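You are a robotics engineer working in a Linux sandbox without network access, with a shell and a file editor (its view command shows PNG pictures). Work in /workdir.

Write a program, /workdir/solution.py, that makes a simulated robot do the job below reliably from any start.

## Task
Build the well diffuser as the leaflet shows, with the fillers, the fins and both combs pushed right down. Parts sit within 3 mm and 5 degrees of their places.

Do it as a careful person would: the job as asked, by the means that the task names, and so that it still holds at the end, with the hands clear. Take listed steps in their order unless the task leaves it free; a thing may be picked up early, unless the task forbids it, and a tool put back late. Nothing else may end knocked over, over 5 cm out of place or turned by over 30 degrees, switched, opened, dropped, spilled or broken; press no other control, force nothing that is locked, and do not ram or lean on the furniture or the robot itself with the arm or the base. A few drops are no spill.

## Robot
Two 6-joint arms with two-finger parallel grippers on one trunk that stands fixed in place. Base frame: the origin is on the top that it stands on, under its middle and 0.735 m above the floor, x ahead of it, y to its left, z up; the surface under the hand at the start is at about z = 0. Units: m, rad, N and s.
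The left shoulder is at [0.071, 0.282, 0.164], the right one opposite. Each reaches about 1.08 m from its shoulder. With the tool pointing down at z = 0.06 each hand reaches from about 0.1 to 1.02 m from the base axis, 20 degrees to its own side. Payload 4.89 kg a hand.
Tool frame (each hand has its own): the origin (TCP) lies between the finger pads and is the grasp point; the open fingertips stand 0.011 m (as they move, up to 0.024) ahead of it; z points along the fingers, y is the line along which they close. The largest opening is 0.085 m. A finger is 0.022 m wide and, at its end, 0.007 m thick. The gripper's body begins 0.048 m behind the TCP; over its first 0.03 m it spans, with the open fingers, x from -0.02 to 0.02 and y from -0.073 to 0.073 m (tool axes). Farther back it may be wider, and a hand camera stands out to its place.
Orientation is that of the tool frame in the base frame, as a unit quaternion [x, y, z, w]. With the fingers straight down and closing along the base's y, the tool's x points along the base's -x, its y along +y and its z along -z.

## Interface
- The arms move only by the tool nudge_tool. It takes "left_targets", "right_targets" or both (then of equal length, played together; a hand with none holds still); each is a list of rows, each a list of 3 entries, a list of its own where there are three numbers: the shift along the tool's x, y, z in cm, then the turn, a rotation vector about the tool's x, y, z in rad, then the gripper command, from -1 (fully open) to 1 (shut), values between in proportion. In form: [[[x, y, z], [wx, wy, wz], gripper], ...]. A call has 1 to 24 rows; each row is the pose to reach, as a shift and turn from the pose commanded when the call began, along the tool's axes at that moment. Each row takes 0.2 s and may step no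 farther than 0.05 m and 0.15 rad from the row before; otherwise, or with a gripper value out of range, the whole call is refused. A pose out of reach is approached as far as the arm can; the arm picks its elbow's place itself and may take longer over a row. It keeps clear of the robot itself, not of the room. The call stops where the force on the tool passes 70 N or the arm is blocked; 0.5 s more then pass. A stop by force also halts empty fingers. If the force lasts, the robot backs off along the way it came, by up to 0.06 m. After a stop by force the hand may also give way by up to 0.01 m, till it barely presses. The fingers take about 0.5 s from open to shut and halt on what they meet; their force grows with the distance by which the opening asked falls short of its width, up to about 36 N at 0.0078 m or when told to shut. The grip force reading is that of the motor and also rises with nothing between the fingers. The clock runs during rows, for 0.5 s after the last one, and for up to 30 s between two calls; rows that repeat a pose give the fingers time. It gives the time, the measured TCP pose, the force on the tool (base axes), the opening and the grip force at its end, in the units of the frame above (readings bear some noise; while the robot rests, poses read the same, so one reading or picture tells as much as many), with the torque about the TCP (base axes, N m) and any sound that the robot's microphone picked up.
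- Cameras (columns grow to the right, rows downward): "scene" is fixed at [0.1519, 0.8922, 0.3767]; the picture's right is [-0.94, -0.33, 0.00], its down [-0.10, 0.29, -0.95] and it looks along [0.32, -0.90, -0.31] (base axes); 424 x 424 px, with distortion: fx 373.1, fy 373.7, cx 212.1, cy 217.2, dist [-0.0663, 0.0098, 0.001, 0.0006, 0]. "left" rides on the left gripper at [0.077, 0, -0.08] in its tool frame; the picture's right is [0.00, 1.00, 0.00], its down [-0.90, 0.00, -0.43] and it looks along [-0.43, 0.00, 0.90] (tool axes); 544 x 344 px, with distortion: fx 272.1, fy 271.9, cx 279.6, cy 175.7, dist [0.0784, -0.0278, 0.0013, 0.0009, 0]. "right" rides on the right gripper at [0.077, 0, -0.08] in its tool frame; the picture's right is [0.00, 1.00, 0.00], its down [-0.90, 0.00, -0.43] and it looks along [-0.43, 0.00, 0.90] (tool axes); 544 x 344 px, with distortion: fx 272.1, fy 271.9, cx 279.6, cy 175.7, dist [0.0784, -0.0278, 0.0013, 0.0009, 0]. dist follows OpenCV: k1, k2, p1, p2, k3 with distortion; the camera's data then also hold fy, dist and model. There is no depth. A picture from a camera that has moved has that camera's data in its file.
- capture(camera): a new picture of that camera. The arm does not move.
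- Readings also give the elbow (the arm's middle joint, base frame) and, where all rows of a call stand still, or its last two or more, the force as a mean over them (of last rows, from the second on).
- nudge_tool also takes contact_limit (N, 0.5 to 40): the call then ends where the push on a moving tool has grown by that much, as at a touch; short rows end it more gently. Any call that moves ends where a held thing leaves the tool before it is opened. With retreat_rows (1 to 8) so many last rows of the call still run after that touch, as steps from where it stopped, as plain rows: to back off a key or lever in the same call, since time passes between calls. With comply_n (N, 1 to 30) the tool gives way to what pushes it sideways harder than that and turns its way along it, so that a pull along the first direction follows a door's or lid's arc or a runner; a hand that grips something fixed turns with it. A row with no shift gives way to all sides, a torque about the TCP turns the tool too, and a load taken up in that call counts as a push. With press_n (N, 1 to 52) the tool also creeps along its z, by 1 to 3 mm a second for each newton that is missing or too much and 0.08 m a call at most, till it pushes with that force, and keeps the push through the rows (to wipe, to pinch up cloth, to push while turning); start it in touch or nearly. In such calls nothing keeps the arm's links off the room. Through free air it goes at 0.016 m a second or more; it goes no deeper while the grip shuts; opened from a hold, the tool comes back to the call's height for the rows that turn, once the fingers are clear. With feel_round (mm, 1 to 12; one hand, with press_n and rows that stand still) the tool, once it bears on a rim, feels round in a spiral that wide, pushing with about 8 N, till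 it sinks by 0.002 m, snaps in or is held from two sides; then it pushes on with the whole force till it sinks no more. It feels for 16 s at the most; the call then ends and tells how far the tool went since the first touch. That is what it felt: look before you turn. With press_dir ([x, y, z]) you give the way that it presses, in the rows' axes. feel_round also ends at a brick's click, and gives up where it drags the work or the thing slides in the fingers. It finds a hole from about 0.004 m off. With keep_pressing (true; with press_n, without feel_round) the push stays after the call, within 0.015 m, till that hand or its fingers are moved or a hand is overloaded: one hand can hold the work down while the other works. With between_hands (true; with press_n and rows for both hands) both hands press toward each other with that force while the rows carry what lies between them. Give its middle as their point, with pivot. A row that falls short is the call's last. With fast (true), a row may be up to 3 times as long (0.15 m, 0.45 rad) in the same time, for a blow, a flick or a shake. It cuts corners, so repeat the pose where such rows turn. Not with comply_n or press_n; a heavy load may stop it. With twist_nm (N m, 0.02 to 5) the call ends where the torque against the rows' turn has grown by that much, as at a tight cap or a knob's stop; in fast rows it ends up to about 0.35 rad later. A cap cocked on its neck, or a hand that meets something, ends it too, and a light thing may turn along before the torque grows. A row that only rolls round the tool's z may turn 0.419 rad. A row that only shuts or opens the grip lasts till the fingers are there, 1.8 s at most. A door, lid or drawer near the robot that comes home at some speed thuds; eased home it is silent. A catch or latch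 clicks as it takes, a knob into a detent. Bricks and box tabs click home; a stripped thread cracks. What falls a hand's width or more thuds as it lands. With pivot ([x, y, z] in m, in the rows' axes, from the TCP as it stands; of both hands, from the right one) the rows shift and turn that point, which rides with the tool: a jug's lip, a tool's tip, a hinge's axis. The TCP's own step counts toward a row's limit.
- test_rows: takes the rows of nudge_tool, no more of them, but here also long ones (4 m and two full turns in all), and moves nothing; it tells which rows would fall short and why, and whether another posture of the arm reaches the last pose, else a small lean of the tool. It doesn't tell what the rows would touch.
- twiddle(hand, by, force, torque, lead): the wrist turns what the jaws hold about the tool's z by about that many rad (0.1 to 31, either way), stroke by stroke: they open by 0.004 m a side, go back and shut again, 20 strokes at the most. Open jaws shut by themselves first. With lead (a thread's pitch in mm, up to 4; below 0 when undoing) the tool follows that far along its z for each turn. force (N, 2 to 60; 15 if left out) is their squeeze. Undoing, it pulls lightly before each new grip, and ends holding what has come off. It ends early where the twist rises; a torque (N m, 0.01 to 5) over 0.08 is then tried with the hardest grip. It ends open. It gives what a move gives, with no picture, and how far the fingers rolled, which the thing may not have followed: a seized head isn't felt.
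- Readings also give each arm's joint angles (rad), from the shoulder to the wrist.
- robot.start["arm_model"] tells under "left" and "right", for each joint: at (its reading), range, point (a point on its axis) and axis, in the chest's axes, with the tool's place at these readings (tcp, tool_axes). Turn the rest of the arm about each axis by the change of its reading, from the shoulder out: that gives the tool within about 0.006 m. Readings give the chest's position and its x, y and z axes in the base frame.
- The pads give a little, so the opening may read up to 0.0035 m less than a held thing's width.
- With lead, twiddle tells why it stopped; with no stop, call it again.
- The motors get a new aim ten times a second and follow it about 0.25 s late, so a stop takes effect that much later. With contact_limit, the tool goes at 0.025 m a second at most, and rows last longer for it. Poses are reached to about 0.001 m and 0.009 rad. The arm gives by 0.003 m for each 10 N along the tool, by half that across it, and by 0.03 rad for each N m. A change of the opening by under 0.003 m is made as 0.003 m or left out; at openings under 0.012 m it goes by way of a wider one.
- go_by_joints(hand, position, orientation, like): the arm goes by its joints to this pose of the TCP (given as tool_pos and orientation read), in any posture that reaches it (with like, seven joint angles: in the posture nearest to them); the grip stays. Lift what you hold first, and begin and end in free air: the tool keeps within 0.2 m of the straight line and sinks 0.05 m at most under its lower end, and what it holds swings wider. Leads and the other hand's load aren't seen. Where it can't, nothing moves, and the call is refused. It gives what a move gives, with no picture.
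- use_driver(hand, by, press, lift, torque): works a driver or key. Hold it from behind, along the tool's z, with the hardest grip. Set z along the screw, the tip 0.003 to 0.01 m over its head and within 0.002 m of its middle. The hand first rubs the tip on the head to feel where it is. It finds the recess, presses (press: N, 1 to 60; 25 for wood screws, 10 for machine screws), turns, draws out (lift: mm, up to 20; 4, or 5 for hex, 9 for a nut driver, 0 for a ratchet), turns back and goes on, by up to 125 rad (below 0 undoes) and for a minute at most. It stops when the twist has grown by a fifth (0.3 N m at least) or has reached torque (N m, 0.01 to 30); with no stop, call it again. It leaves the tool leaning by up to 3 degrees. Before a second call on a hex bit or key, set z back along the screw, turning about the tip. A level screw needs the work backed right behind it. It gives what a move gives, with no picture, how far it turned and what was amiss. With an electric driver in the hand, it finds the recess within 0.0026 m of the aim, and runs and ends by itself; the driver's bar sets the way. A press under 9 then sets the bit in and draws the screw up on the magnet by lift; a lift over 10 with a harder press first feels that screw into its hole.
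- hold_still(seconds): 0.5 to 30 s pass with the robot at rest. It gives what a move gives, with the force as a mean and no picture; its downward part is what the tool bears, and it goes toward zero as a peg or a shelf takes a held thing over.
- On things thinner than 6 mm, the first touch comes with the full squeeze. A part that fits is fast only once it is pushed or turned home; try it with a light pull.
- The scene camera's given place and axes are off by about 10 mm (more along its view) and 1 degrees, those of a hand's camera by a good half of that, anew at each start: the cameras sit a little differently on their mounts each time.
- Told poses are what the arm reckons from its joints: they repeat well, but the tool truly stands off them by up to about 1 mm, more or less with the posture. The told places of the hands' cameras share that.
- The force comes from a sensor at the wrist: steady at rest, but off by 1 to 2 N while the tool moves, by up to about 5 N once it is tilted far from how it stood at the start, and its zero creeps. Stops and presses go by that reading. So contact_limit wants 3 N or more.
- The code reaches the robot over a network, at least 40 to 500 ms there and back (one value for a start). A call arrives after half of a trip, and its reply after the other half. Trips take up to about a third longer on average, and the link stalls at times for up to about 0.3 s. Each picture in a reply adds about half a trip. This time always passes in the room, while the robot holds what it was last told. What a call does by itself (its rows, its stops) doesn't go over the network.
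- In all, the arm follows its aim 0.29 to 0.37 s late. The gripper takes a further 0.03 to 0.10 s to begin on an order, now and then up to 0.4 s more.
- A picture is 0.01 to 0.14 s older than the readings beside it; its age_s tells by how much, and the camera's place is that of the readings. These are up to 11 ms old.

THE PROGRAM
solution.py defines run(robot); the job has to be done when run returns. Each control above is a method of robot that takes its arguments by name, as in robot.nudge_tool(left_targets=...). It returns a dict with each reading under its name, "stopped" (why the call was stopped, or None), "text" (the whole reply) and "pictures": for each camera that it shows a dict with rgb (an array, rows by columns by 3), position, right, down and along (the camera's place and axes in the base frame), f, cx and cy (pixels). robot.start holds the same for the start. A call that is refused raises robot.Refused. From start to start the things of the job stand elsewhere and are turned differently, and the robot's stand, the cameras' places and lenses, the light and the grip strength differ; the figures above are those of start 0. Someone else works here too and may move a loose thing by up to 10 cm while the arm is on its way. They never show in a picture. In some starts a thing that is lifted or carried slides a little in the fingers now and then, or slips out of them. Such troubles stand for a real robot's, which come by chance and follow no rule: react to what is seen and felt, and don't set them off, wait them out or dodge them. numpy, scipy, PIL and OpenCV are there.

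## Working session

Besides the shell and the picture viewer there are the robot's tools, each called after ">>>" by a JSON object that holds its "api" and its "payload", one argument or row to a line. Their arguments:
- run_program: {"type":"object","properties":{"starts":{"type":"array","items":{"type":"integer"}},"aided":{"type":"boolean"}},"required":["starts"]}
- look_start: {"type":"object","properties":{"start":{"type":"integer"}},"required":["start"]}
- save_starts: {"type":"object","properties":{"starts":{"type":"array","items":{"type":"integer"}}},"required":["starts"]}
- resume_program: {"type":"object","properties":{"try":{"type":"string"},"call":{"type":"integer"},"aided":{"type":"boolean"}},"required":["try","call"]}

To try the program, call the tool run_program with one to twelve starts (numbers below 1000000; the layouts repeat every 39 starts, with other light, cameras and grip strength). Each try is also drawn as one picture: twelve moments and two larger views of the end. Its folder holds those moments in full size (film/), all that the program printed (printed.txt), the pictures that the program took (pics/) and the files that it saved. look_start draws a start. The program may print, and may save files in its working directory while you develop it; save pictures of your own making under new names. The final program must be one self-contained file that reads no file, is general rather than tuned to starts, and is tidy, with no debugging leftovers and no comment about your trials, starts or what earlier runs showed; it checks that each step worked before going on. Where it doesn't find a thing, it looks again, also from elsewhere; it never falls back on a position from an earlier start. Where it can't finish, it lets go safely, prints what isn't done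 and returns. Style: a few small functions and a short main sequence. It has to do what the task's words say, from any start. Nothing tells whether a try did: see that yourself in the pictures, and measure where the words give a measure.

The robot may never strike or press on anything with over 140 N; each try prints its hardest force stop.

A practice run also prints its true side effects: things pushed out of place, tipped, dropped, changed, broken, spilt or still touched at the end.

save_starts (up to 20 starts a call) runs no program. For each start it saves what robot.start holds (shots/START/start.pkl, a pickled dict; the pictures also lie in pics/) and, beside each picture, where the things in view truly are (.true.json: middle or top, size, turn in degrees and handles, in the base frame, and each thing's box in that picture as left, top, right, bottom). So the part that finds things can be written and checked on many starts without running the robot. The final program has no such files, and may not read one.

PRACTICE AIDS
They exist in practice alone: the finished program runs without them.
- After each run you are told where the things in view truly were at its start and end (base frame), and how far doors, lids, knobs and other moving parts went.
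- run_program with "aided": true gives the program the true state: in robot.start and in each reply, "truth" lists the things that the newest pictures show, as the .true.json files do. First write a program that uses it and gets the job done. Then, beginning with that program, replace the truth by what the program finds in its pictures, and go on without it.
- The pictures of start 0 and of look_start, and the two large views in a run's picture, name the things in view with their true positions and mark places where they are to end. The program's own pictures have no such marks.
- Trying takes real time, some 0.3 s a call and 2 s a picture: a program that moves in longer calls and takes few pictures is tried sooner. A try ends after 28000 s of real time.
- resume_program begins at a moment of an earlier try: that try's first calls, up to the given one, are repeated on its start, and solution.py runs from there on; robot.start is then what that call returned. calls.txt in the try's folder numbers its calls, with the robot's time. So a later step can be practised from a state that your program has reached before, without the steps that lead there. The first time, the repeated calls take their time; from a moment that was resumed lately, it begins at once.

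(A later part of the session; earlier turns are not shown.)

>>> {"api": "run_program", "payload": {
  "starts": [156,157,158,159,160,161,162,163,164,165,166,167]
}}

```text
start 156: the program ran to its end; ended at 959 s after 662 calls; force stops 0; side effects: none; picture: runs/072_start156/film.png
truly, at the start (base frame, m): grooved backboard middle [0.314, -0.067, 0.016], turned -178.0 degrees; low well filler middle [0.164, -0.188, 0.012], turned -96.0 degrees; low well filler middle [0.228, -0.257, 0.012], turned -88.0 degrees; middling well filler middle [0.218, -0.32, 0.018], turned -100.0 degrees; middling well filler middle [0.405, -0.218, 0.018], turned -109.0 degrees; high well filler middle [0.393, -0.31, 0.024], turned -109.0 degrees; plywood fin middle [0.34, 0.425, 0.045], turned 13.0 degrees; plywood fin middle [0.347, 0.397, 0.045], turned 13.0 degrees; plywood fin middle [0.353, 0.37, 0.045], turned 13.0 degrees; plywood fin middle [0.359, 0.343, 0.045], turned 13.0 degrees; plywood fin middle [0.366, 0.316, 0.045], turned 13.0 degrees; plywood fin middle [0.372, 0.288, 0.045], turned 13.0 degrees; plywood fin middle [0.379, 0.261, 0.045], turned 13.0 degrees; plywood fin middle [0.385, 0.234, 0.045], turned 13.0 degrees; walnut comb middle [0.378, -0.399, 0.04], turned 10.0 degrees; walnut comb middle [0.384, -0.435, 0.04], turned 10.0 degrees
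truly, at the end (base frame, m): grooved backboard middle [0.313, -0.062, 0.016], turned -178.0 degrees; low well filler middle [0.211, -0.065, 0.03], turned 2.0 degrees; low well filler middle [0.415, -0.059, 0.03], turned 2.0 degrees; middling well filler middle [0.347, -0.061, 0.036], turned 2.0 degrees; middling well filler middle [0.279, -0.063, 0.036], turned 2.0 degrees; high well filler middle [0.313, -0.062, 0.042], turned 2.0 degrees; plywood fin middle [0.432, -0.058, 0.045], turned -88.0 degrees; plywood fin middle [0.398, -0.059, 0.045], turned -88.0 degrees; plywood fin middle [0.364, -0.06, 0.045], turned -88.0 degrees; plywood fin middle [0.33, -0.061, 0.045], turned -88.0 degrees; plywood fin middle [0.296, -0.062, 0.045], turned -88.0 degrees; plywood fin middle [0.262, -0.063, 0.045], turned -88.0 degrees; plywood fin middle [0.228, -0.064, 0.045], turned -88.0 degrees; plywood fin middle [0.194, -0.065, 0.045], turned -88.0 degrees; walnut comb middle [0.314, -0.115, 0.05], turned 2.0 degrees; walnut comb middle [0.311, -0.007, 0.05], turned 2.0 degrees

start 157: the program ran to its end; ended at 904 s after 643 calls; force stops 0; side effects: none; picture: runs/072_start157/film.png
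truly, at the start (base frame, m): grooved backboard middle [0.351, 0.08, 0.016], turned -79.0 degrees; low well filler middle [0.158, 0.006, 0.012], turned -37.0 degrees; low well filler middle [0.104, -0.106, 0.012], turned -120.0 degrees; middling well filler middle [0.188, -0.215, 0.018], turned -91.0 degrees; middling well filler middle [0.409, -0.137, 0.018], turned 81.0 degrees; high well filler middle [0.462, -0.214, 0.024], turned -74.0 degrees; plywood fin middle [0.331, 0.491, 0.045], turned -25.0 degrees; plywood fin middle [0.319, 0.466, 0.045], turned -25.0 degrees; plywood fin middle [0.308, 0.44, 0.045], turned -25.0 degrees; plywood fin middle [0.296, 0.415, 0.045], turned -25.0 degrees; plywood fin middle [0.284, 0.389, 0.045], turned -25.0 degrees; plywood fin middle [0.272, 0.364, 0.045], turned -25.0 degrees; plywood fin middle [0.26, 0.339, 0.045], turned -25.0 degrees; plywood fin middle [0.249, 0.313, 0.045], turned -25.0 degrees; walnut comb middle [0.387, -0.31, 0.04], turned -10.0 degrees; walnut comb middle [0.381, -0.346, 0.04], turned -10.0 degrees
truly, at the end (base frame, m): grooved backboard middle [0.348, 0.08, 0.016], turned -79.0 degrees; low well filler middle [0.367, -0.02, 0.03], turned 101.0 degrees; low well filler middle [0.329, 0.18, 0.03], turned -80.0 degrees; middling well filler middle [0.341, 0.113, 0.036], turned -79.0 degrees; middling well filler middle [0.354, 0.046, 0.036], turned 101.0 degrees; high well filler middle [0.348, 0.079, 0.042], turned -79.0 degrees; plywood fin middle [0.325, 0.196, 0.045], turned 11.0 degrees; plywood fin middle [0.332, 0.163, 0.045], turned 11.0 degrees; plywood fin middle [0.338, 0.13, 0.045], turned 11.0 degrees; plywood fin middle [0.344, 0.096, 0.045], turned 11.0 degrees; plywood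 fin middle [0.351, 0.063, 0.045], turned 11.0 degrees; plywood fin middle [0.357, 0.029, 0.045], turned 11.0 degrees; plywood fin middle [0.364, -0.004, 0.045], turned 11.0 degrees; plywood fin middle [0.37, -0.037, 0.045], turned -169.0 degrees; walnut comb middle [0.4, 0.09, 0.05], turned 101.0 degrees; walnut comb middle [0.294, 0.069, 0.05], turned 101.0 degrees

start 158: the program ran to its end; ended at 1212 s after 931 calls; force stops 0; side effects: none; picture: runs/072_start158/film.png
truly, at the start (base frame, m): grooved backboard middle [0.25, 0.112, 0.016], turned -179.0 degrees; low well filler middle [0.132, -0.062, 0.012], turned 156.0 degrees; low well filler middle [0.105, -0.174, 0.012], turned -119.0 degrees; middling well filler middle [0.082, -0.272, 0.018], turned -69.0 degrees; high well filler middle [0.357, -0.216, 0.024], turned -92.0 degrees; plywood fin middle [0.261, 0.452, 0.045], turned -24.0 degrees; plywood fin middle [0.25, 0.426, 0.045], turned -24.0 degrees; plywood fin middle [0.239, 0.401, 0.045], turned -24.0 degrees; plywood fin middle [0.227, 0.375, 0.045], turned -24.0 degrees; plywood fin middle [0.216, 0.35, 0.045], turned -24.0 degrees; plywood fin middle [0.205, 0.324, 0.045], turned -24.0 degrees; plywood fin middle [0.194, 0.298, 0.045], turned -24.0 degrees; plywood fin middle [0.182, 0.273, 0.045], turned -24.0 degrees; walnut comb middle [0.342, -0.321, 0.04], turned -3.0 degrees; walnut comb middle [0.341, -0.357, 0.04], turned -3.0 degrees; slotted fin holder middle [0.222, 0.362, 0.013], turned -114.0 degrees
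truly, at the end (base frame, m): grooved backboard middle [0.25, 0.113, 0.016], turned -179.0 degrees; low well filler middle [0.148, 0.111, 0.03], turned -179.0 degrees; low well filler middle [0.352, 0.114, 0.03], turned 1.0 degrees; middling well filler middle [0.284, 0.113, 0.036], turned 1.0 degrees; middling well filler middle [0.216, 0.112, 0.036], turned 1.0 degrees; high well filler middle [0.25, 0.113, 0.042], turned 1.0 degrees; plywood fin middle [0.369, 0.115, 0.045], turned 91.0 degrees; plywood fin middle [0.335, 0.114, 0.045], turned 91.0 degrees; plywood fin middle [0.301, 0.114, 0.045], turned 91.0 degrees; plywood fin middle [0.267, 0.114, 0.045], turned 91.0 degrees; plywood fin middle [0.233, 0.113, 0.045], turned 91.0 degrees; plywood fin middle [0.199, 0.113, 0.045], turned 91.0 degrees; plywood fin middle [0.165, 0.112, 0.045], turned 91.0 degrees; plywood fin middle [0.131, 0.112, 0.045], turned -89.0 degrees; walnut comb middle [0.251, 0.059, 0.05], turned 1.0 degrees; walnut comb middle [0.25, 0.167, 0.05], turned -179.0 degrees

start 159: the program ran to its end; ended at 1034 s after 767 calls; force stops 0; side effects: none; picture: runs/072_start159/film.png
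truly, at the start (base frame, m): grooved backboard middle [0.188, 0.1, 0.016], turned -94.0 degrees; low well filler middle [0.202, -0.091, 0.012], turned -90.0 degrees; low well filler middle [0.175, -0.158, 0.012], turned -89.0 degrees; middling well filler middle [0.176, -0.212, 0.018], turned -95.0 degrees; middling well filler middle [0.344, -0.061, 0.018], turned 67.0 degrees; high well filler middle [0.395, -0.215, 0.024], turned 76.0 degrees; plywood fin middle [0.252, 0.533, 0.045], turned 11.0 degrees; plywood fin middle [0.258, 0.505, 0.045], turned 11.0 degrees; plywood fin middle [0.263, 0.478, 0.045], turned 11.0 degrees; plywood fin middle [0.268, 0.45, 0.045], turned 11.0 degrees; plywood fin middle [0.274, 0.423, 0.045], turned 11.0 degrees; plywood fin middle [0.279, 0.395, 0.045], turned 11.0 degrees; plywood fin middle [0.284, 0.368, 0.045], turned 11.0 degrees; plywood fin middle [0.29, 0.34, 0.045], turned 11.0 degrees; walnut comb middle [0.353, -0.328, 0.04], turned -30.0 degrees; walnut comb middle [0.335, -0.359, 0.04], turned -30.0 degrees
truly, at the end (base frame, m): grooved backboard middle [0.184, 0.101, 0.016], turned -94.0 degrees; low well filler middle [0.177, -0.001, 0.03], turned 86.0 degrees; low well filler middle [0.192, 0.203, 0.03], turned -94.0 degrees; middling well filler middle [0.186, 0.135, 0.036], turned -94.0 degrees; middling well filler middle [0.182, 0.067, 0.036], turned 86.0 degrees; high well filler middle [0.184, 0.101, 0.042], turned 86.0 degrees; plywood fin middle [0.193, 0.22, 0.045], turned -4.0 degrees; plywood fin middle [0.19, 0.186, 0.045], turned 176.0 degrees; plywood fin middle [0.188, 0.152, 0.045], turned 176.0 degrees; plywood fin middle [0.186, 0.118, 0.045], turned 176.0 degrees; plywood fin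 middle [0.183, 0.084, 0.045], turned 176.0 degrees; plywood fin middle [0.181, 0.05, 0.045], turned -4.0 degrees; plywood fin middle [0.179, 0.016, 0.045], turned 176.0 degrees; plywood fin middle [0.176, -0.018, 0.045], turned -4.0 degrees; walnut comb middle [0.238, 0.097, 0.05], turned 86.0 degrees; walnut comb middle [0.13, 0.105, 0.05], turned 86.0 degrees

start 160: the program ran to its end; ended at 1110 s after 725 calls; force stops 0; side effects: none; picture: runs/072_start160/film.png
truly, at the start (base frame, m): grooved backboard middle [0.214, 0.017, 0.016], turned -168.0 degrees; low well filler middle [0.099, -0.13, 0.012], turned -85.0 degrees; low well filler middle [0.215, -0.246, 0.012], turned 77.0 degrees; middling well filler middle [0.012, -0.281, 0.018], turned 101.0 degrees; middling well filler middle [0.347, -0.198, 0.018], turned 72.0 degrees; high well filler middle [0.316, -0.318, 0.024], turned -97.0 degrees; plywood fin middle [0.332, 0.414, 0.045], turned -4.0 degrees; plywood fin middle [0.33, 0.386, 0.045], turned -4.0 degrees; plywood fin middle [0.328, 0.358, 0.045], turned -4.0 degrees; plywood fin middle [0.326, 0.331, 0.045], turned -4.0 degrees; plywood fin middle [0.324, 0.303, 0.045], turned -4.0 degrees; plywood fin middle [0.322, 0.275, 0.045], turned -4.0 degrees; plywood fin middle [0.32, 0.247, 0.045], turned -4.0 degrees; plywood fin middle [0.318, 0.219, 0.045], turned -4.0 degrees; walnut comb middle [0.364, -0.398, 0.04], turned -13.0 degrees; walnut comb middle [0.356, -0.433, 0.04], turned -13.0 degrees
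truly, at the end (base frame, m): grooved backboard middle [0.214, 0.021, 0.016], turned -168.0 degrees; low well filler middle [0.114, -0.001, 0.03], turned -168.0 degrees; low well filler middle [0.314, 0.042, 0.03], turned -168.0 degrees; middling well filler middle [0.247, 0.028, 0.036], turned -168.0 degrees; middling well filler middle [0.181, 0.014, 0.036], turned -168.0 degrees; high well filler middle [0.214, 0.021, 0.042], turned 12.0 degrees; plywood fin middle [0.33, 0.046, 0.045], turned -78.0 degrees; plywood fin middle [0.297, 0.039, 0.045], turned -78.0 degrees; plywood fin middle [0.264, 0.032, 0.045], turned -78.0 degrees; plywood fin middle [0.23, 0.025, 0.045], turned -78.0 degrees; plywood fin middle [0.197, 0.018, 0.045], turned -78.0 degrees; plywood fin middle [0.164, 0.011, 0.045], turned -78.0 degrees; plywood fin middle [0.131, 0.003, 0.045], turned -78.0 degrees; plywood fin middle [0.097, -0.004, 0.045], turned -78.0 degrees; walnut comb middle [0.225, -0.032, 0.05], turned 12.0 degrees; walnut comb middle [0.203, 0.074, 0.05], turned 12.0 degrees

start 161: the program ran to its end; ended at 1087 s after 744 calls; force stops 0; side effects: none; picture: runs/072_start161/film.png
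truly, at the start (base frame, m): grooved backboard middle [0.249, 0.091, 0.016], turned 27.0 degrees; low well filler middle [0.296, -0.091, 0.012], turned -90.0 degrees; low well filler middle [0.292, -0.161, 0.012], turned -101.0 degrees; middling well filler middle [0.154, -0.185, 0.018], turned -64.0 degrees; middling well filler middle [0.382, -0.18, 0.018], turned -180.0 degrees; high well filler middle [0.482, -0.199, 0.024], turned 178.0 degrees; plywood fin middle [0.482, 0.462, 0.045], turned -8.0 degrees; plywood fin middle [0.478, 0.434, 0.045], turned -8.0 degrees; plywood fin middle [0.474, 0.406, 0.045], turned -8.0 degrees; plywood fin middle [0.47, 0.379, 0.045], turned -8.0 degrees; plywood fin middle [0.466, 0.351, 0.045], turned -8.0 degrees; plywood fin middle [0.462, 0.323, 0.045], turned -8.0 degrees; plywood fin middle [0.458, 0.295, 0.045], turned -8.0 degrees; plywood fin middle [0.454, 0.268, 0.045], turned -8.0 degrees; walnut comb middle [0.318, -0.335, 0.04], turned -12.0 degrees; walnut comb middle [0.311, -0.37, 0.04], turned -12.0 degrees
truly, at the end (base frame, m): grooved backboard middle [0.247, 0.095, 0.016], turned 27.0 degrees; low well filler middle [0.156, 0.049, 0.03], turned 27.0 degrees; low well filler middle [0.337, 0.141, 0.03], turned 27.0 degrees; middling well filler middle [0.216, 0.08, 0.036], turned 27.0 degrees; middling well filler middle [0.277, 0.11, 0.036], turned 27.0 degrees; high well filler middle [0.246, 0.095, 0.042], turned -153.0 degrees; plywood fin middle [0.352, 0.15, 0.045], turned -63.0 degrees; plywood fin middle [0.322, 0.134, 0.045], turned -63.0 degrees; plywood fin middle [0.292, 0.119, 0.045], turned -63.0 degrees; plywood fin middle [0.262, 0.103, 0.045], turned -63.0 degrees; plywood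 fin middle [0.231, 0.088, 0.045], turned -63.0 degrees; plywood fin middle [0.201, 0.072, 0.045], turned -63.0 degrees; plywood fin middle [0.171, 0.057, 0.045], turned -63.0 degrees; plywood fin middle [0.14, 0.041, 0.045], turned -63.0 degrees; walnut comb middle [0.271, 0.047, 0.05], turned 27.0 degrees; walnut comb middle [0.222, 0.143, 0.05], turned -153.0 degrees

start 162: the program ran to its end; ended at 1009 s after 653 calls; force stops 0; side effects: none; picture: runs/072_start162/film.png
truly, at the start (base frame, m): grooved backboard middle [0.311, 0.119, 0.016], turned -162.0 degrees; low well filler middle [0.352, -0.052, 0.012], turned -88.0 degrees; low well filler middle [0.312, -0.153, 0.012], turned -123.0 degrees; middling well filler middle [0.165, -0.131, 0.018], turned -114.0 degrees; middling well filler middle [0.432, -0.134, 0.018], turned -121.0 degrees; high well filler middle [0.57, -0.135, 0.024], turned -109.0 degrees; plywood fin middle [0.28, 0.496, 0.045], turned 25.0 degrees; plywood fin middle [0.292, 0.471, 0.045], turned 25.0 degrees; plywood fin middle [0.304, 0.445, 0.045], turned 25.0 degrees; plywood fin middle [0.315, 0.42, 0.045], turned 25.0 degrees; plywood fin middle [0.327, 0.394, 0.045], turned 25.0 degrees; plywood fin middle [0.339, 0.369, 0.045], turned 25.0 degrees; plywood fin middle [0.35, 0.343, 0.045], turned 25.0 degrees; plywood fin middle [0.362, 0.318, 0.045], turned 25.0 degrees; walnut comb middle [0.347, -0.315, 0.04], turned -23.0 degrees; walnut comb middle [0.333, -0.348, 0.04], turned -23.0 degrees
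truly, at the end (base frame, m): grooved backboard middle [0.311, 0.12, 0.016], turned -163.0 degrees; low well filler middle [0.213, 0.09, 0.03], turned 17.0 degrees; low well filler middle [0.408, 0.15, 0.03], turned 17.0 degrees; middling well filler middle [0.343, 0.13, 0.036], turned 17.0 degrees; middling well filler middle [0.278, 0.11, 0.036], turned 17.0 degrees; high well filler middle [0.31, 0.12, 0.042], turned 17.0 degrees; plywood fin middle [0.424, 0.155, 0.045], turned -73.0 degrees; plywood fin middle [0.392, 0.145, 0.045], turned -73.0 degrees; plywood fin middle [0.359, 0.135, 0.045], turned -73.0 degrees; plywood fin middle [0.327, 0.125, 0.045], turned -73.0 degrees; plywood fin middle [0.294, 0.115, 0.045], turned -73.0 degrees; plywood fin middle [0.262, 0.105, 0.045], turned -73.0 degrees; plywood fin middle [0.229, 0.095, 0.045], turned -73.0 degrees; plywood fin middle [0.197, 0.085, 0.045], turned -73.0 degrees; walnut comb middle [0.326, 0.069, 0.05], turned 17.0 degrees; walnut comb middle [0.295, 0.172, 0.05], turned 17.0 degrees

start 163: the program ran to its end; ended at 853 s after 685 calls; force stops 0; side effects: none; picture: runs/072_start163/film.png
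truly, at the start (base frame, m): grooved backboard middle [0.291, -0.005, 0.016], turned 94.0 degrees; low well filler middle [0.226, -0.256, 0.012], turned -105.0 degrees; middling well filler middle [0.257, -0.333, 0.018], turned 91.0 degrees; middling well filler middle [0.475, -0.303, 0.018], turned 176.0 degrees; high well filler middle [0.365, -0.231, 0.024], turned -82.0 degrees; plywood fin middle [0.3, 0.429, 0.045], turned -6.0 degrees; plywood fin middle [0.297, 0.401, 0.045], turned -6.0 degrees; plywood fin middle [0.295, 0.374, 0.045], turned -6.0 degrees; plywood fin middle [0.292, 0.346, 0.045], turned -6.0 degrees; plywood fin middle [0.289, 0.318, 0.045], turned -6.0 degrees; plywood fin middle [0.287, 0.29, 0.045], turned -6.0 degrees; plywood fin middle [0.284, 0.262, 0.045], turned -6.0 degrees; plywood fin middle [0.281, 0.234, 0.045], turned -6.0 degrees; walnut comb middle [0.368, -0.425, 0.04], turned -21.0 degrees; walnut comb middle [0.355, -0.458, 0.04], turned -21.0 degrees; leaflet middle [0.595, -0.003, 0.133], turned -90.0 degrees
truly, at the end (base frame, m): grooved backboard middle [0.288, -0.005, 0.016], turned 93.0 degrees; low well filler middle [0.294, -0.106, 0.03], turned -86.0 degrees; low well filler middle [0.282, 0.097, 0.03], turned -86.0 degrees; middling well filler middle [0.29, -0.038, 0.036], turned 93.0 degrees; middling well filler middle [0.286, 0.029, 0.036], turned 93.0 degrees; high well filler middle [0.288, -0.005, 0.042], turned -87.0 degrees; plywood fin middle [0.281, 0.114, 0.045], turned 3.0 degrees; plywood fin middle [0.283, 0.08, 0.045], turned 3.0 degrees; plywood fin middle [0.285, 0.046, 0.045], turned 3.0 degrees; plywood fin middle [0.287, 0.012, 0.045], turned 3.0 degrees; plywood fin middle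 [0.289, -0.021, 0.045], turned 3.0 degrees; plywood fin middle [0.291, -0.055, 0.045], turned 3.0 degrees; plywood fin middle [0.293, -0.089, 0.045], turned 3.0 degrees; plywood fin middle [0.295, -0.123, 0.045], turned 3.0 degrees; walnut comb middle [0.342, -0.001, 0.05], turned 93.0 degrees; walnut comb middle [0.234, -0.008, 0.05], turned 93.0 degrees

start 164: the program ran to its end; ended at 1121 s after 760 calls; force stops 0; side effects: none; picture: runs/072_start164/film.png
truly, at the start (base frame, m): grooved backboard middle [0.296, 0.033, 0.016], turned 171.0 degrees; low well filler middle [0.131, -0.132, 0.012], turned 106.0 degrees; low well filler middle [0.265, -0.212, 0.012], turned -128.0 degrees; middling well filler middle [0.406, -0.141, 0.018], turned 133.0 degrees; high well filler middle [0.402, -0.286, 0.024], turned -108.0 degrees; plywood fin middle [0.32, 0.413, 0.045], turned -14.0 degrees; plywood fin middle [0.314, 0.385, 0.045], turned -14.0 degrees; plywood fin middle [0.307, 0.358, 0.045], turned -14.0 degrees; plywood fin middle [0.3, 0.331, 0.045], turned -14.0 degrees; plywood fin middle [0.294, 0.304, 0.045], turned -14.0 degrees; plywood fin middle [0.287, 0.277, 0.045], turned -14.0 degrees; plywood fin middle [0.281, 0.249, 0.045], turned -14.0 degrees; plywood fin middle [0.274, 0.222, 0.045], turned -14.0 degrees; walnut comb middle [0.324, -0.378, 0.04], turned 3.0 degrees; walnut comb middle [0.325, -0.414, 0.04], turned 3.0 degrees; leaflet middle [0.594, 0.012, 0.133], turned -94.0 degrees
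truly, at the end (base frame, m): grooved backboard middle [0.296, 0.034, 0.016], turned 171.0 degrees; low well filler middle [0.397, 0.018, 0.03], turned 171.0 degrees; low well filler middle [0.195, 0.049, 0.03], turned -9.0 degrees; middling well filler middle [0.262, 0.038, 0.036], turned 171.0 degrees; middling well filler middle [0.33, 0.028, 0.036], turned 171.0 degrees; high well filler middle [0.296, 0.033, 0.042], turned -9.0 degrees; plywood fin middle [0.178, 0.052, 0.045], turned -99.0 degrees; plywood fin middle [0.212, 0.047, 0.045], turned -99.0 degrees; plywood fin middle [0.245, 0.041, 0.045], turned -99.0 degrees; plywood fin middle [0.279, 0.036, 0.045], turned -99.0 degrees; plywood fin middle [0.313, 0.031, 0.045], turned -99.0 degrees; plywood fin middle [0.346, 0.026, 0.045], turned -99.0 degrees; plywood fin middle [0.38, 0.021, 0.045], turned -99.0 degrees; plywood fin middle [0.413, 0.015, 0.045], turned -99.0 degrees; walnut comb middle [0.304, 0.087, 0.05], turned 171.0 degrees; walnut comb middle [0.287, -0.02, 0.05], turned 171.0 degrees

start 165: the program ran to its end; ended at 891 s after 670 calls; force stops 0; side effects: none; picture: runs/072_start165/film.png
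truly, at the start (base frame, m): grooved backboard middle [0.333, -0.001, 0.016], turned -86.0 degrees; low well filler middle [0.147, -0.047, 0.012], turned -60.0 degrees; low well filler middle [0.185, -0.193, 0.012], turned -93.0 degrees; middling well filler middle [0.21, -0.321, 0.018], turned -85.0 degrees; middling well filler middle [0.355, -0.21, 0.018], turned -101.0 degrees; high well filler middle [0.397, -0.285, 0.024], turned -80.0 degrees; plywood fin middle [0.389, 0.403, 0.045], turned 19.0 degrees; plywood fin middle [0.398, 0.377, 0.045], turned 19.0 degrees; plywood fin middle [0.408, 0.351, 0.045], turned 19.0 degrees; plywood fin middle [0.417, 0.324, 0.045], turned 19.0 degrees; plywood fin middle [0.426, 0.298, 0.045], turned 19.0 degrees; plywood fin middle [0.436, 0.271, 0.045], turned 19.0 degrees; plywood fin middle [0.445, 0.245, 0.045], turned 19.0 degrees; plywood fin middle [0.454, 0.219, 0.045], turned 19.0 degrees; walnut comb middle [0.304, -0.419, 0.04], turned 25.0 degrees; walnut comb middle [0.319, -0.452, 0.04], turned 25.0 degrees
truly, at the end (base frame, m): grooved backboard middle [0.33, 0.0, 0.016], turned -86.0 degrees; low well filler middle [0.337, -0.102, 0.03], turned 94.0 degrees; low well filler middle [0.324, 0.102, 0.03], turned -87.0 degrees; middling well filler middle [0.328, 0.034, 0.036], turned -86.0 degrees; middling well filler middle [0.333, -0.034, 0.036], turned -86.0 degrees; high well filler middle [0.331, -0.001, 0.042], turned -86.0 degrees; plywood fin middle [0.323, 0.119, 0.045], turned 4.0 degrees; plywood fin middle [0.325, 0.085, 0.045], turned 4.0 degrees; plywood fin middle [0.327, 0.051, 0.045], turned 4.0 degrees; plywood fin middle [0.33, 0.017, 0.045], turned 4.0 degrees; plywood fin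 middle [0.332, -0.017, 0.045], turned 4.0 degrees; plywood fin middle [0.334, -0.051, 0.045], turned 4.0 degrees; plywood fin middle [0.336, -0.085, 0.045], turned 4.0 degrees; plywood fin middle [0.339, -0.119, 0.045], turned 4.0 degrees; walnut comb middle [0.384, 0.004, 0.05], turned -86.0 degrees; walnut comb middle [0.277, -0.003, 0.05], turned -86.0 degrees

start 166: the program ran to its end; ended at 1133 s after 786 calls; force stops 0; side effects: none; picture: runs/072_start166/film.png
truly, at the start (base frame, m): grooved backboard middle [0.307, -0.15, 0.016], turned 176.0 degrees; low well filler middle [0.234, -0.349, 0.012], turned -91.0 degrees; low well filler middle [0.275, -0.398, 0.012], turned -85.0 degrees; middling well filler middle [0.229, -0.476, 0.018], turned -68.0 degrees; middling well filler middle [0.262, -0.287, 0.018], turned 84.0 degrees; high well filler middle [0.458, -0.47, 0.024], turned 105.0 degrees; plywood fin middle [0.402, 0.252, 0.045], turned 10.0 degrees; plywood fin middle [0.407, 0.225, 0.045], turned 10.0 degrees; plywood fin middle [0.412, 0.197, 0.045], turned 10.0 degrees; plywood fin middle [0.416, 0.169, 0.045], turned 10.0 degrees; plywood fin middle [0.421, 0.142, 0.045], turned 10.0 degrees; plywood fin middle [0.426, 0.114, 0.045], turned 10.0 degrees; plywood fin middle [0.431, 0.087, 0.045], turned 10.0 degrees; plywood fin middle [0.436, 0.059, 0.045], turned 10.0 degrees; walnut comb middle [0.204, -0.572, 0.04], turned 18.0 degrees; walnut comb middle [0.216, -0.606, 0.04], turned 18.0 degrees
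truly, at the end (base frame, m): grooved backboard middle [0.308, -0.146, 0.016], turned 176.0 degrees; low well filler middle [0.409, -0.153, 0.03], turned -4.0 degrees; low well filler middle [0.206, -0.139, 0.03], turned -4.0 degrees; middling well filler middle [0.274, -0.144, 0.036], turned -4.0 degrees; middling well filler middle [0.341, -0.148, 0.036], turned 176.0 degrees; high well filler middle [0.308, -0.146, 0.042], turned 176.0 degrees; plywood fin middle [0.189, -0.138, 0.045], turned -94.0 degrees; plywood fin middle [0.223, -0.14, 0.045], turned -94.0 degrees; plywood fin middle [0.257, -0.142, 0.045], turned -94.0 degrees; plywood fin middle [0.291, -0.145, 0.045], turned -94.0 degrees; plywood fin middle [0.325, -0.147, 0.045], turned -94.0 degrees; plywood fin middle [0.359, -0.149, 0.045], turned -94.0 degrees; plywood fin middle [0.393, -0.152, 0.045], turned -94.0 degrees; plywood fin middle [0.426, -0.154, 0.045], turned -94.0 degrees; walnut comb middle [0.312, -0.092, 0.05], turned 176.0 degrees; walnut comb middle [0.304, -0.2, 0.05], turned -4.0 degrees

start 167: the program ran to its end; ended at 1039 s after 708 calls; force stops 0; side effects: none; picture: runs/072_start167/film.png
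truly, at the start (base frame, m): grooved backboard middle [0.262, -0.06, 0.016], turned -121.0 degrees; low well filler middle [0.059, -0.115, 0.012], turned 60.0 degrees; low well filler middle [0.142, -0.274, 0.012], turned -64.0 degrees; middling well filler middle [0.219, -0.395, 0.018], turned -122.0 degrees; middling well filler middle [0.385, -0.281, 0.018], turned -108.0 degrees; high well filler middle [0.402, -0.357, 0.024], turned -102.0 degrees; plywood fin middle [0.308, 0.338, 0.045], turned 22.0 degrees; plywood fin middle [0.318, 0.313, 0.045], turned 22.0 degrees; plywood fin middle [0.329, 0.287, 0.045], turned 22.0 degrees; plywood fin middle [0.339, 0.261, 0.045], turned 22.0 degrees; plywood fin middle [0.35, 0.235, 0.045], turned 22.0 degrees; plywood fin middle [0.36, 0.209, 0.045], turned 22.0 degrees; plywood fin middle [0.371, 0.183, 0.045], turned 22.0 degrees; plywood fin middle [0.381, 0.157, 0.045], turned 22.0 degrees; walnut comb middle [0.302, -0.484, 0.04], turned 2.0 degrees; walnut comb middle [0.303, -0.52, 0.04], turned 2.0 degrees
truly, at the end (base frame, m): grooved backboard middle [0.259, -0.057, 0.016], turned -121.0 degrees; low well filler middle [0.206, -0.145, 0.03], turned -121.0 degrees; low well filler middle [0.312, 0.03, 0.03], turned -121.0 degrees; middling well filler middle [0.276, -0.028, 0.036], turned -121.0 degrees; middling well filler middle [0.241, -0.086, 0.036], turned 59.0 degrees; high well filler middle [0.258, -0.057, 0.042], turned -121.0 degrees; plywood fin middle [0.32, 0.045, 0.045], turned -31.0 degrees; plywood fin middle [0.303, 0.015, 0.045], turned -31.0 degrees; plywood fin middle [0.285, -0.014, 0.045], turned -31.0 degrees; plywood fin middle [0.268, -0.043, 0.045], turned -31.0 degrees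; plywood fin middle [0.25, -0.072, 0.045], turned -31.0 degrees; plywood fin middle [0.232, -0.101, 0.045], turned -31.0 degrees; plywood fin middle [0.215, -0.13, 0.045], turned -31.0 degrees; plywood fin middle [0.197, -0.159, 0.045], turned -31.0 degrees; walnut comb middle [0.305, -0.085, 0.05], turned -121.0 degrees; walnut comb middle [0.213, -0.029, 0.05], turned -121.0 degrees
```

```bash
cd /workdir; ls; cd dev; python3 g.py 072 2>&1 | tail -60
```

```text
__pycache__
dev
pics
runs
shots
solution.py
src
start0
072_start156 takes 15 ends>=0.65 seat [1.02 0.9  1.6  0.77 0.93] board>=0.72 inhand  arms rrrrrllllllllrr 
072_start157 takes 15 ends>=0.66 seat [1.13 1.5  1.2  0.82 0.93] board>=0.68 inhand  arms lrrrrllllllllrr 
072_start158 takes 21 ends>=0.59 seat [0.8  1.6  1.   0.82 0.93] board>=0.70 inhand  arms rrrlrrllllllllllllrrr 
     [440] TEXT stopped in row 3 (left hand): the held thing left the tool; the commanded pose is now the measured one
     [440] DROPPED fin [0.257 0.331 0.117]
     [467] stray 0.879 [0.22 0.349 0.045] [ 0.002 -0.004 1. ]
     [536] TEXT stopped in row 3 (left hand): the held thing left the tool; the commanded pose is now the measured one
     [536] DROPPED fin [0.269 0.358 0.117]
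     [563] stray 0.878 [0.23 0.375 0.045] [ 0.003 -0.003 1. ]
     [785] TEXT stopped in row 3 (right hand): the held thing left the tool; the commanded pose is now the measured one
     [785] DROPPED comb [ 0.274 -0.317 0.1 ]
     [811] stray 0.942 [ 0.336 -0.319 0.039] [0.002 0.002 1. ]
072_start159 takes 18 ends>=0.52 seat [0.97 0.6  1.   0.81 0.96] board>=0.71 inhand  arms rrrrrrlllllllllrrr 
     [62] pinch False [ -0.4 0.9 -14.4] [ 0. -0.4 1.9]
     [627] TEXT stopped in row 3 (right hand): the held thing left the tool; the commanded pose is now the measured one
     [627] DROPPED comb [ 0.293 -0.294 0.101]
     [653] stray 0.955 [ 0.347 -0.325 0.04 ] [0.001 0.003 1. ]
072_start160 takes 16 ends>=0.69 seat [1.55 0.67 0.86 0.77 0.89] board>=0.72 inhand  arms rrrrlrllllllllrr 
072_start161 takes 18 ends>=0.61 seat [0.9  1.5  1.1  0.78 0.89] board>=0.69 inhand  arms rrrrrrrlllllllllrr 
     [150] TEXT stopped in row 14 (right hand): the held thing left the tool; the commanded pose is now the measured one
     [150] DROPPED middling filler [ 0.308 -0.068 0.124]
     [176] stray 1.13 [ 0.296 -0.088 0.018] [-0. 0. 1.]
     [463] DROPPED fin [0.459 0.409 0.111]
     [464] TEXT stopped in row 1 (left hand): the held thing left the tool; the commanded pose is now the measured one
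     [464] move ended stopped in row 1 (left hand): the held thing left the tool; the commanded pose is now the measured one [ 0. -0. 0.]
     [486] stray 0.882 [0.472 0.406 0.045] [ 0. -0.045 0.999]
072_start162 takes 15 ends>=0.65 seat [0.73 1.4  1.6  0.8  0.87] board>=0.70 inhand  arms rrrrrllllllllrr 
072_start163 takes 16 ends>=0.65 seat [2.36 1.7  1.4  0.82 0.9 ] board>=0.72 inhand  arms rrrrrrllllllllrr 
072_start164 takes 17 ends>=0.65 seat [1.4  1.5  1.5  0.77 0.9 ] board>=0.78 inhand  arms rrrrlrlllllllllrr 
     [105] TEXT stopped in row 3 (right hand): the held thing left the tool; the commanded pose is now the measured one
     [105] DROPPED middling filler [ 0.405 -0.142 0.065]
     [131] stray 1.2 [ 0.409 -0.146 0.018] [-0. -0. 1.]
     [247] TEXT stopped in row 3 (left hand): the held thing left the tool; the commanded pose is now the measured one
     [247] DROPPED fin [0.259 0.226 0.111]
     [273] stray 0.929 [0.272 0.222 0.045] [ 0. -0.004 1. ]
072_start165 takes 16 ends>=0.57 seat [1.69 1.7  1.3  0.77 0.94] board>=0.73 inhand  arms rlrrrrllllllllrr 
072_start166 takes 17 ends>=0.60 seat [1.92 1.9  1.6  0.82 0.91] board>=0.79 inhand  arms rrrrrlllllllllrrr 
     [266] DROPPED fin [0.416 0.083 0.11 ]
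     [267] TEXT stopped in row 1 (left hand): the held thing left the tool; the commanded pose is now the measured one
     [267] move ended stopped in row 1 (left hand): the held thing left the tool; the commanded pose is now the measured one [ 0. -0. 0.]
     [292] stray 0.846 [0.429 0.086 0.045] [-0.002 -0.003 1. ]
     [682] TEXT stopped in row 10 (right hand): the held thing left the tool; the commanded pose is now the measured one
     [682] DROPPED comb [ 0.367 -0.499 0.202]
     [708] stray 1.18 [ 0.359 -0.58 0.003] [-0. 1. -0.]
072_start167 takes 16 ends>=0.59 seat [2.05 1.2  1.3  0.81 0.92] board>=0.72 inhand  arms rrrrrrllllllllrr 
```

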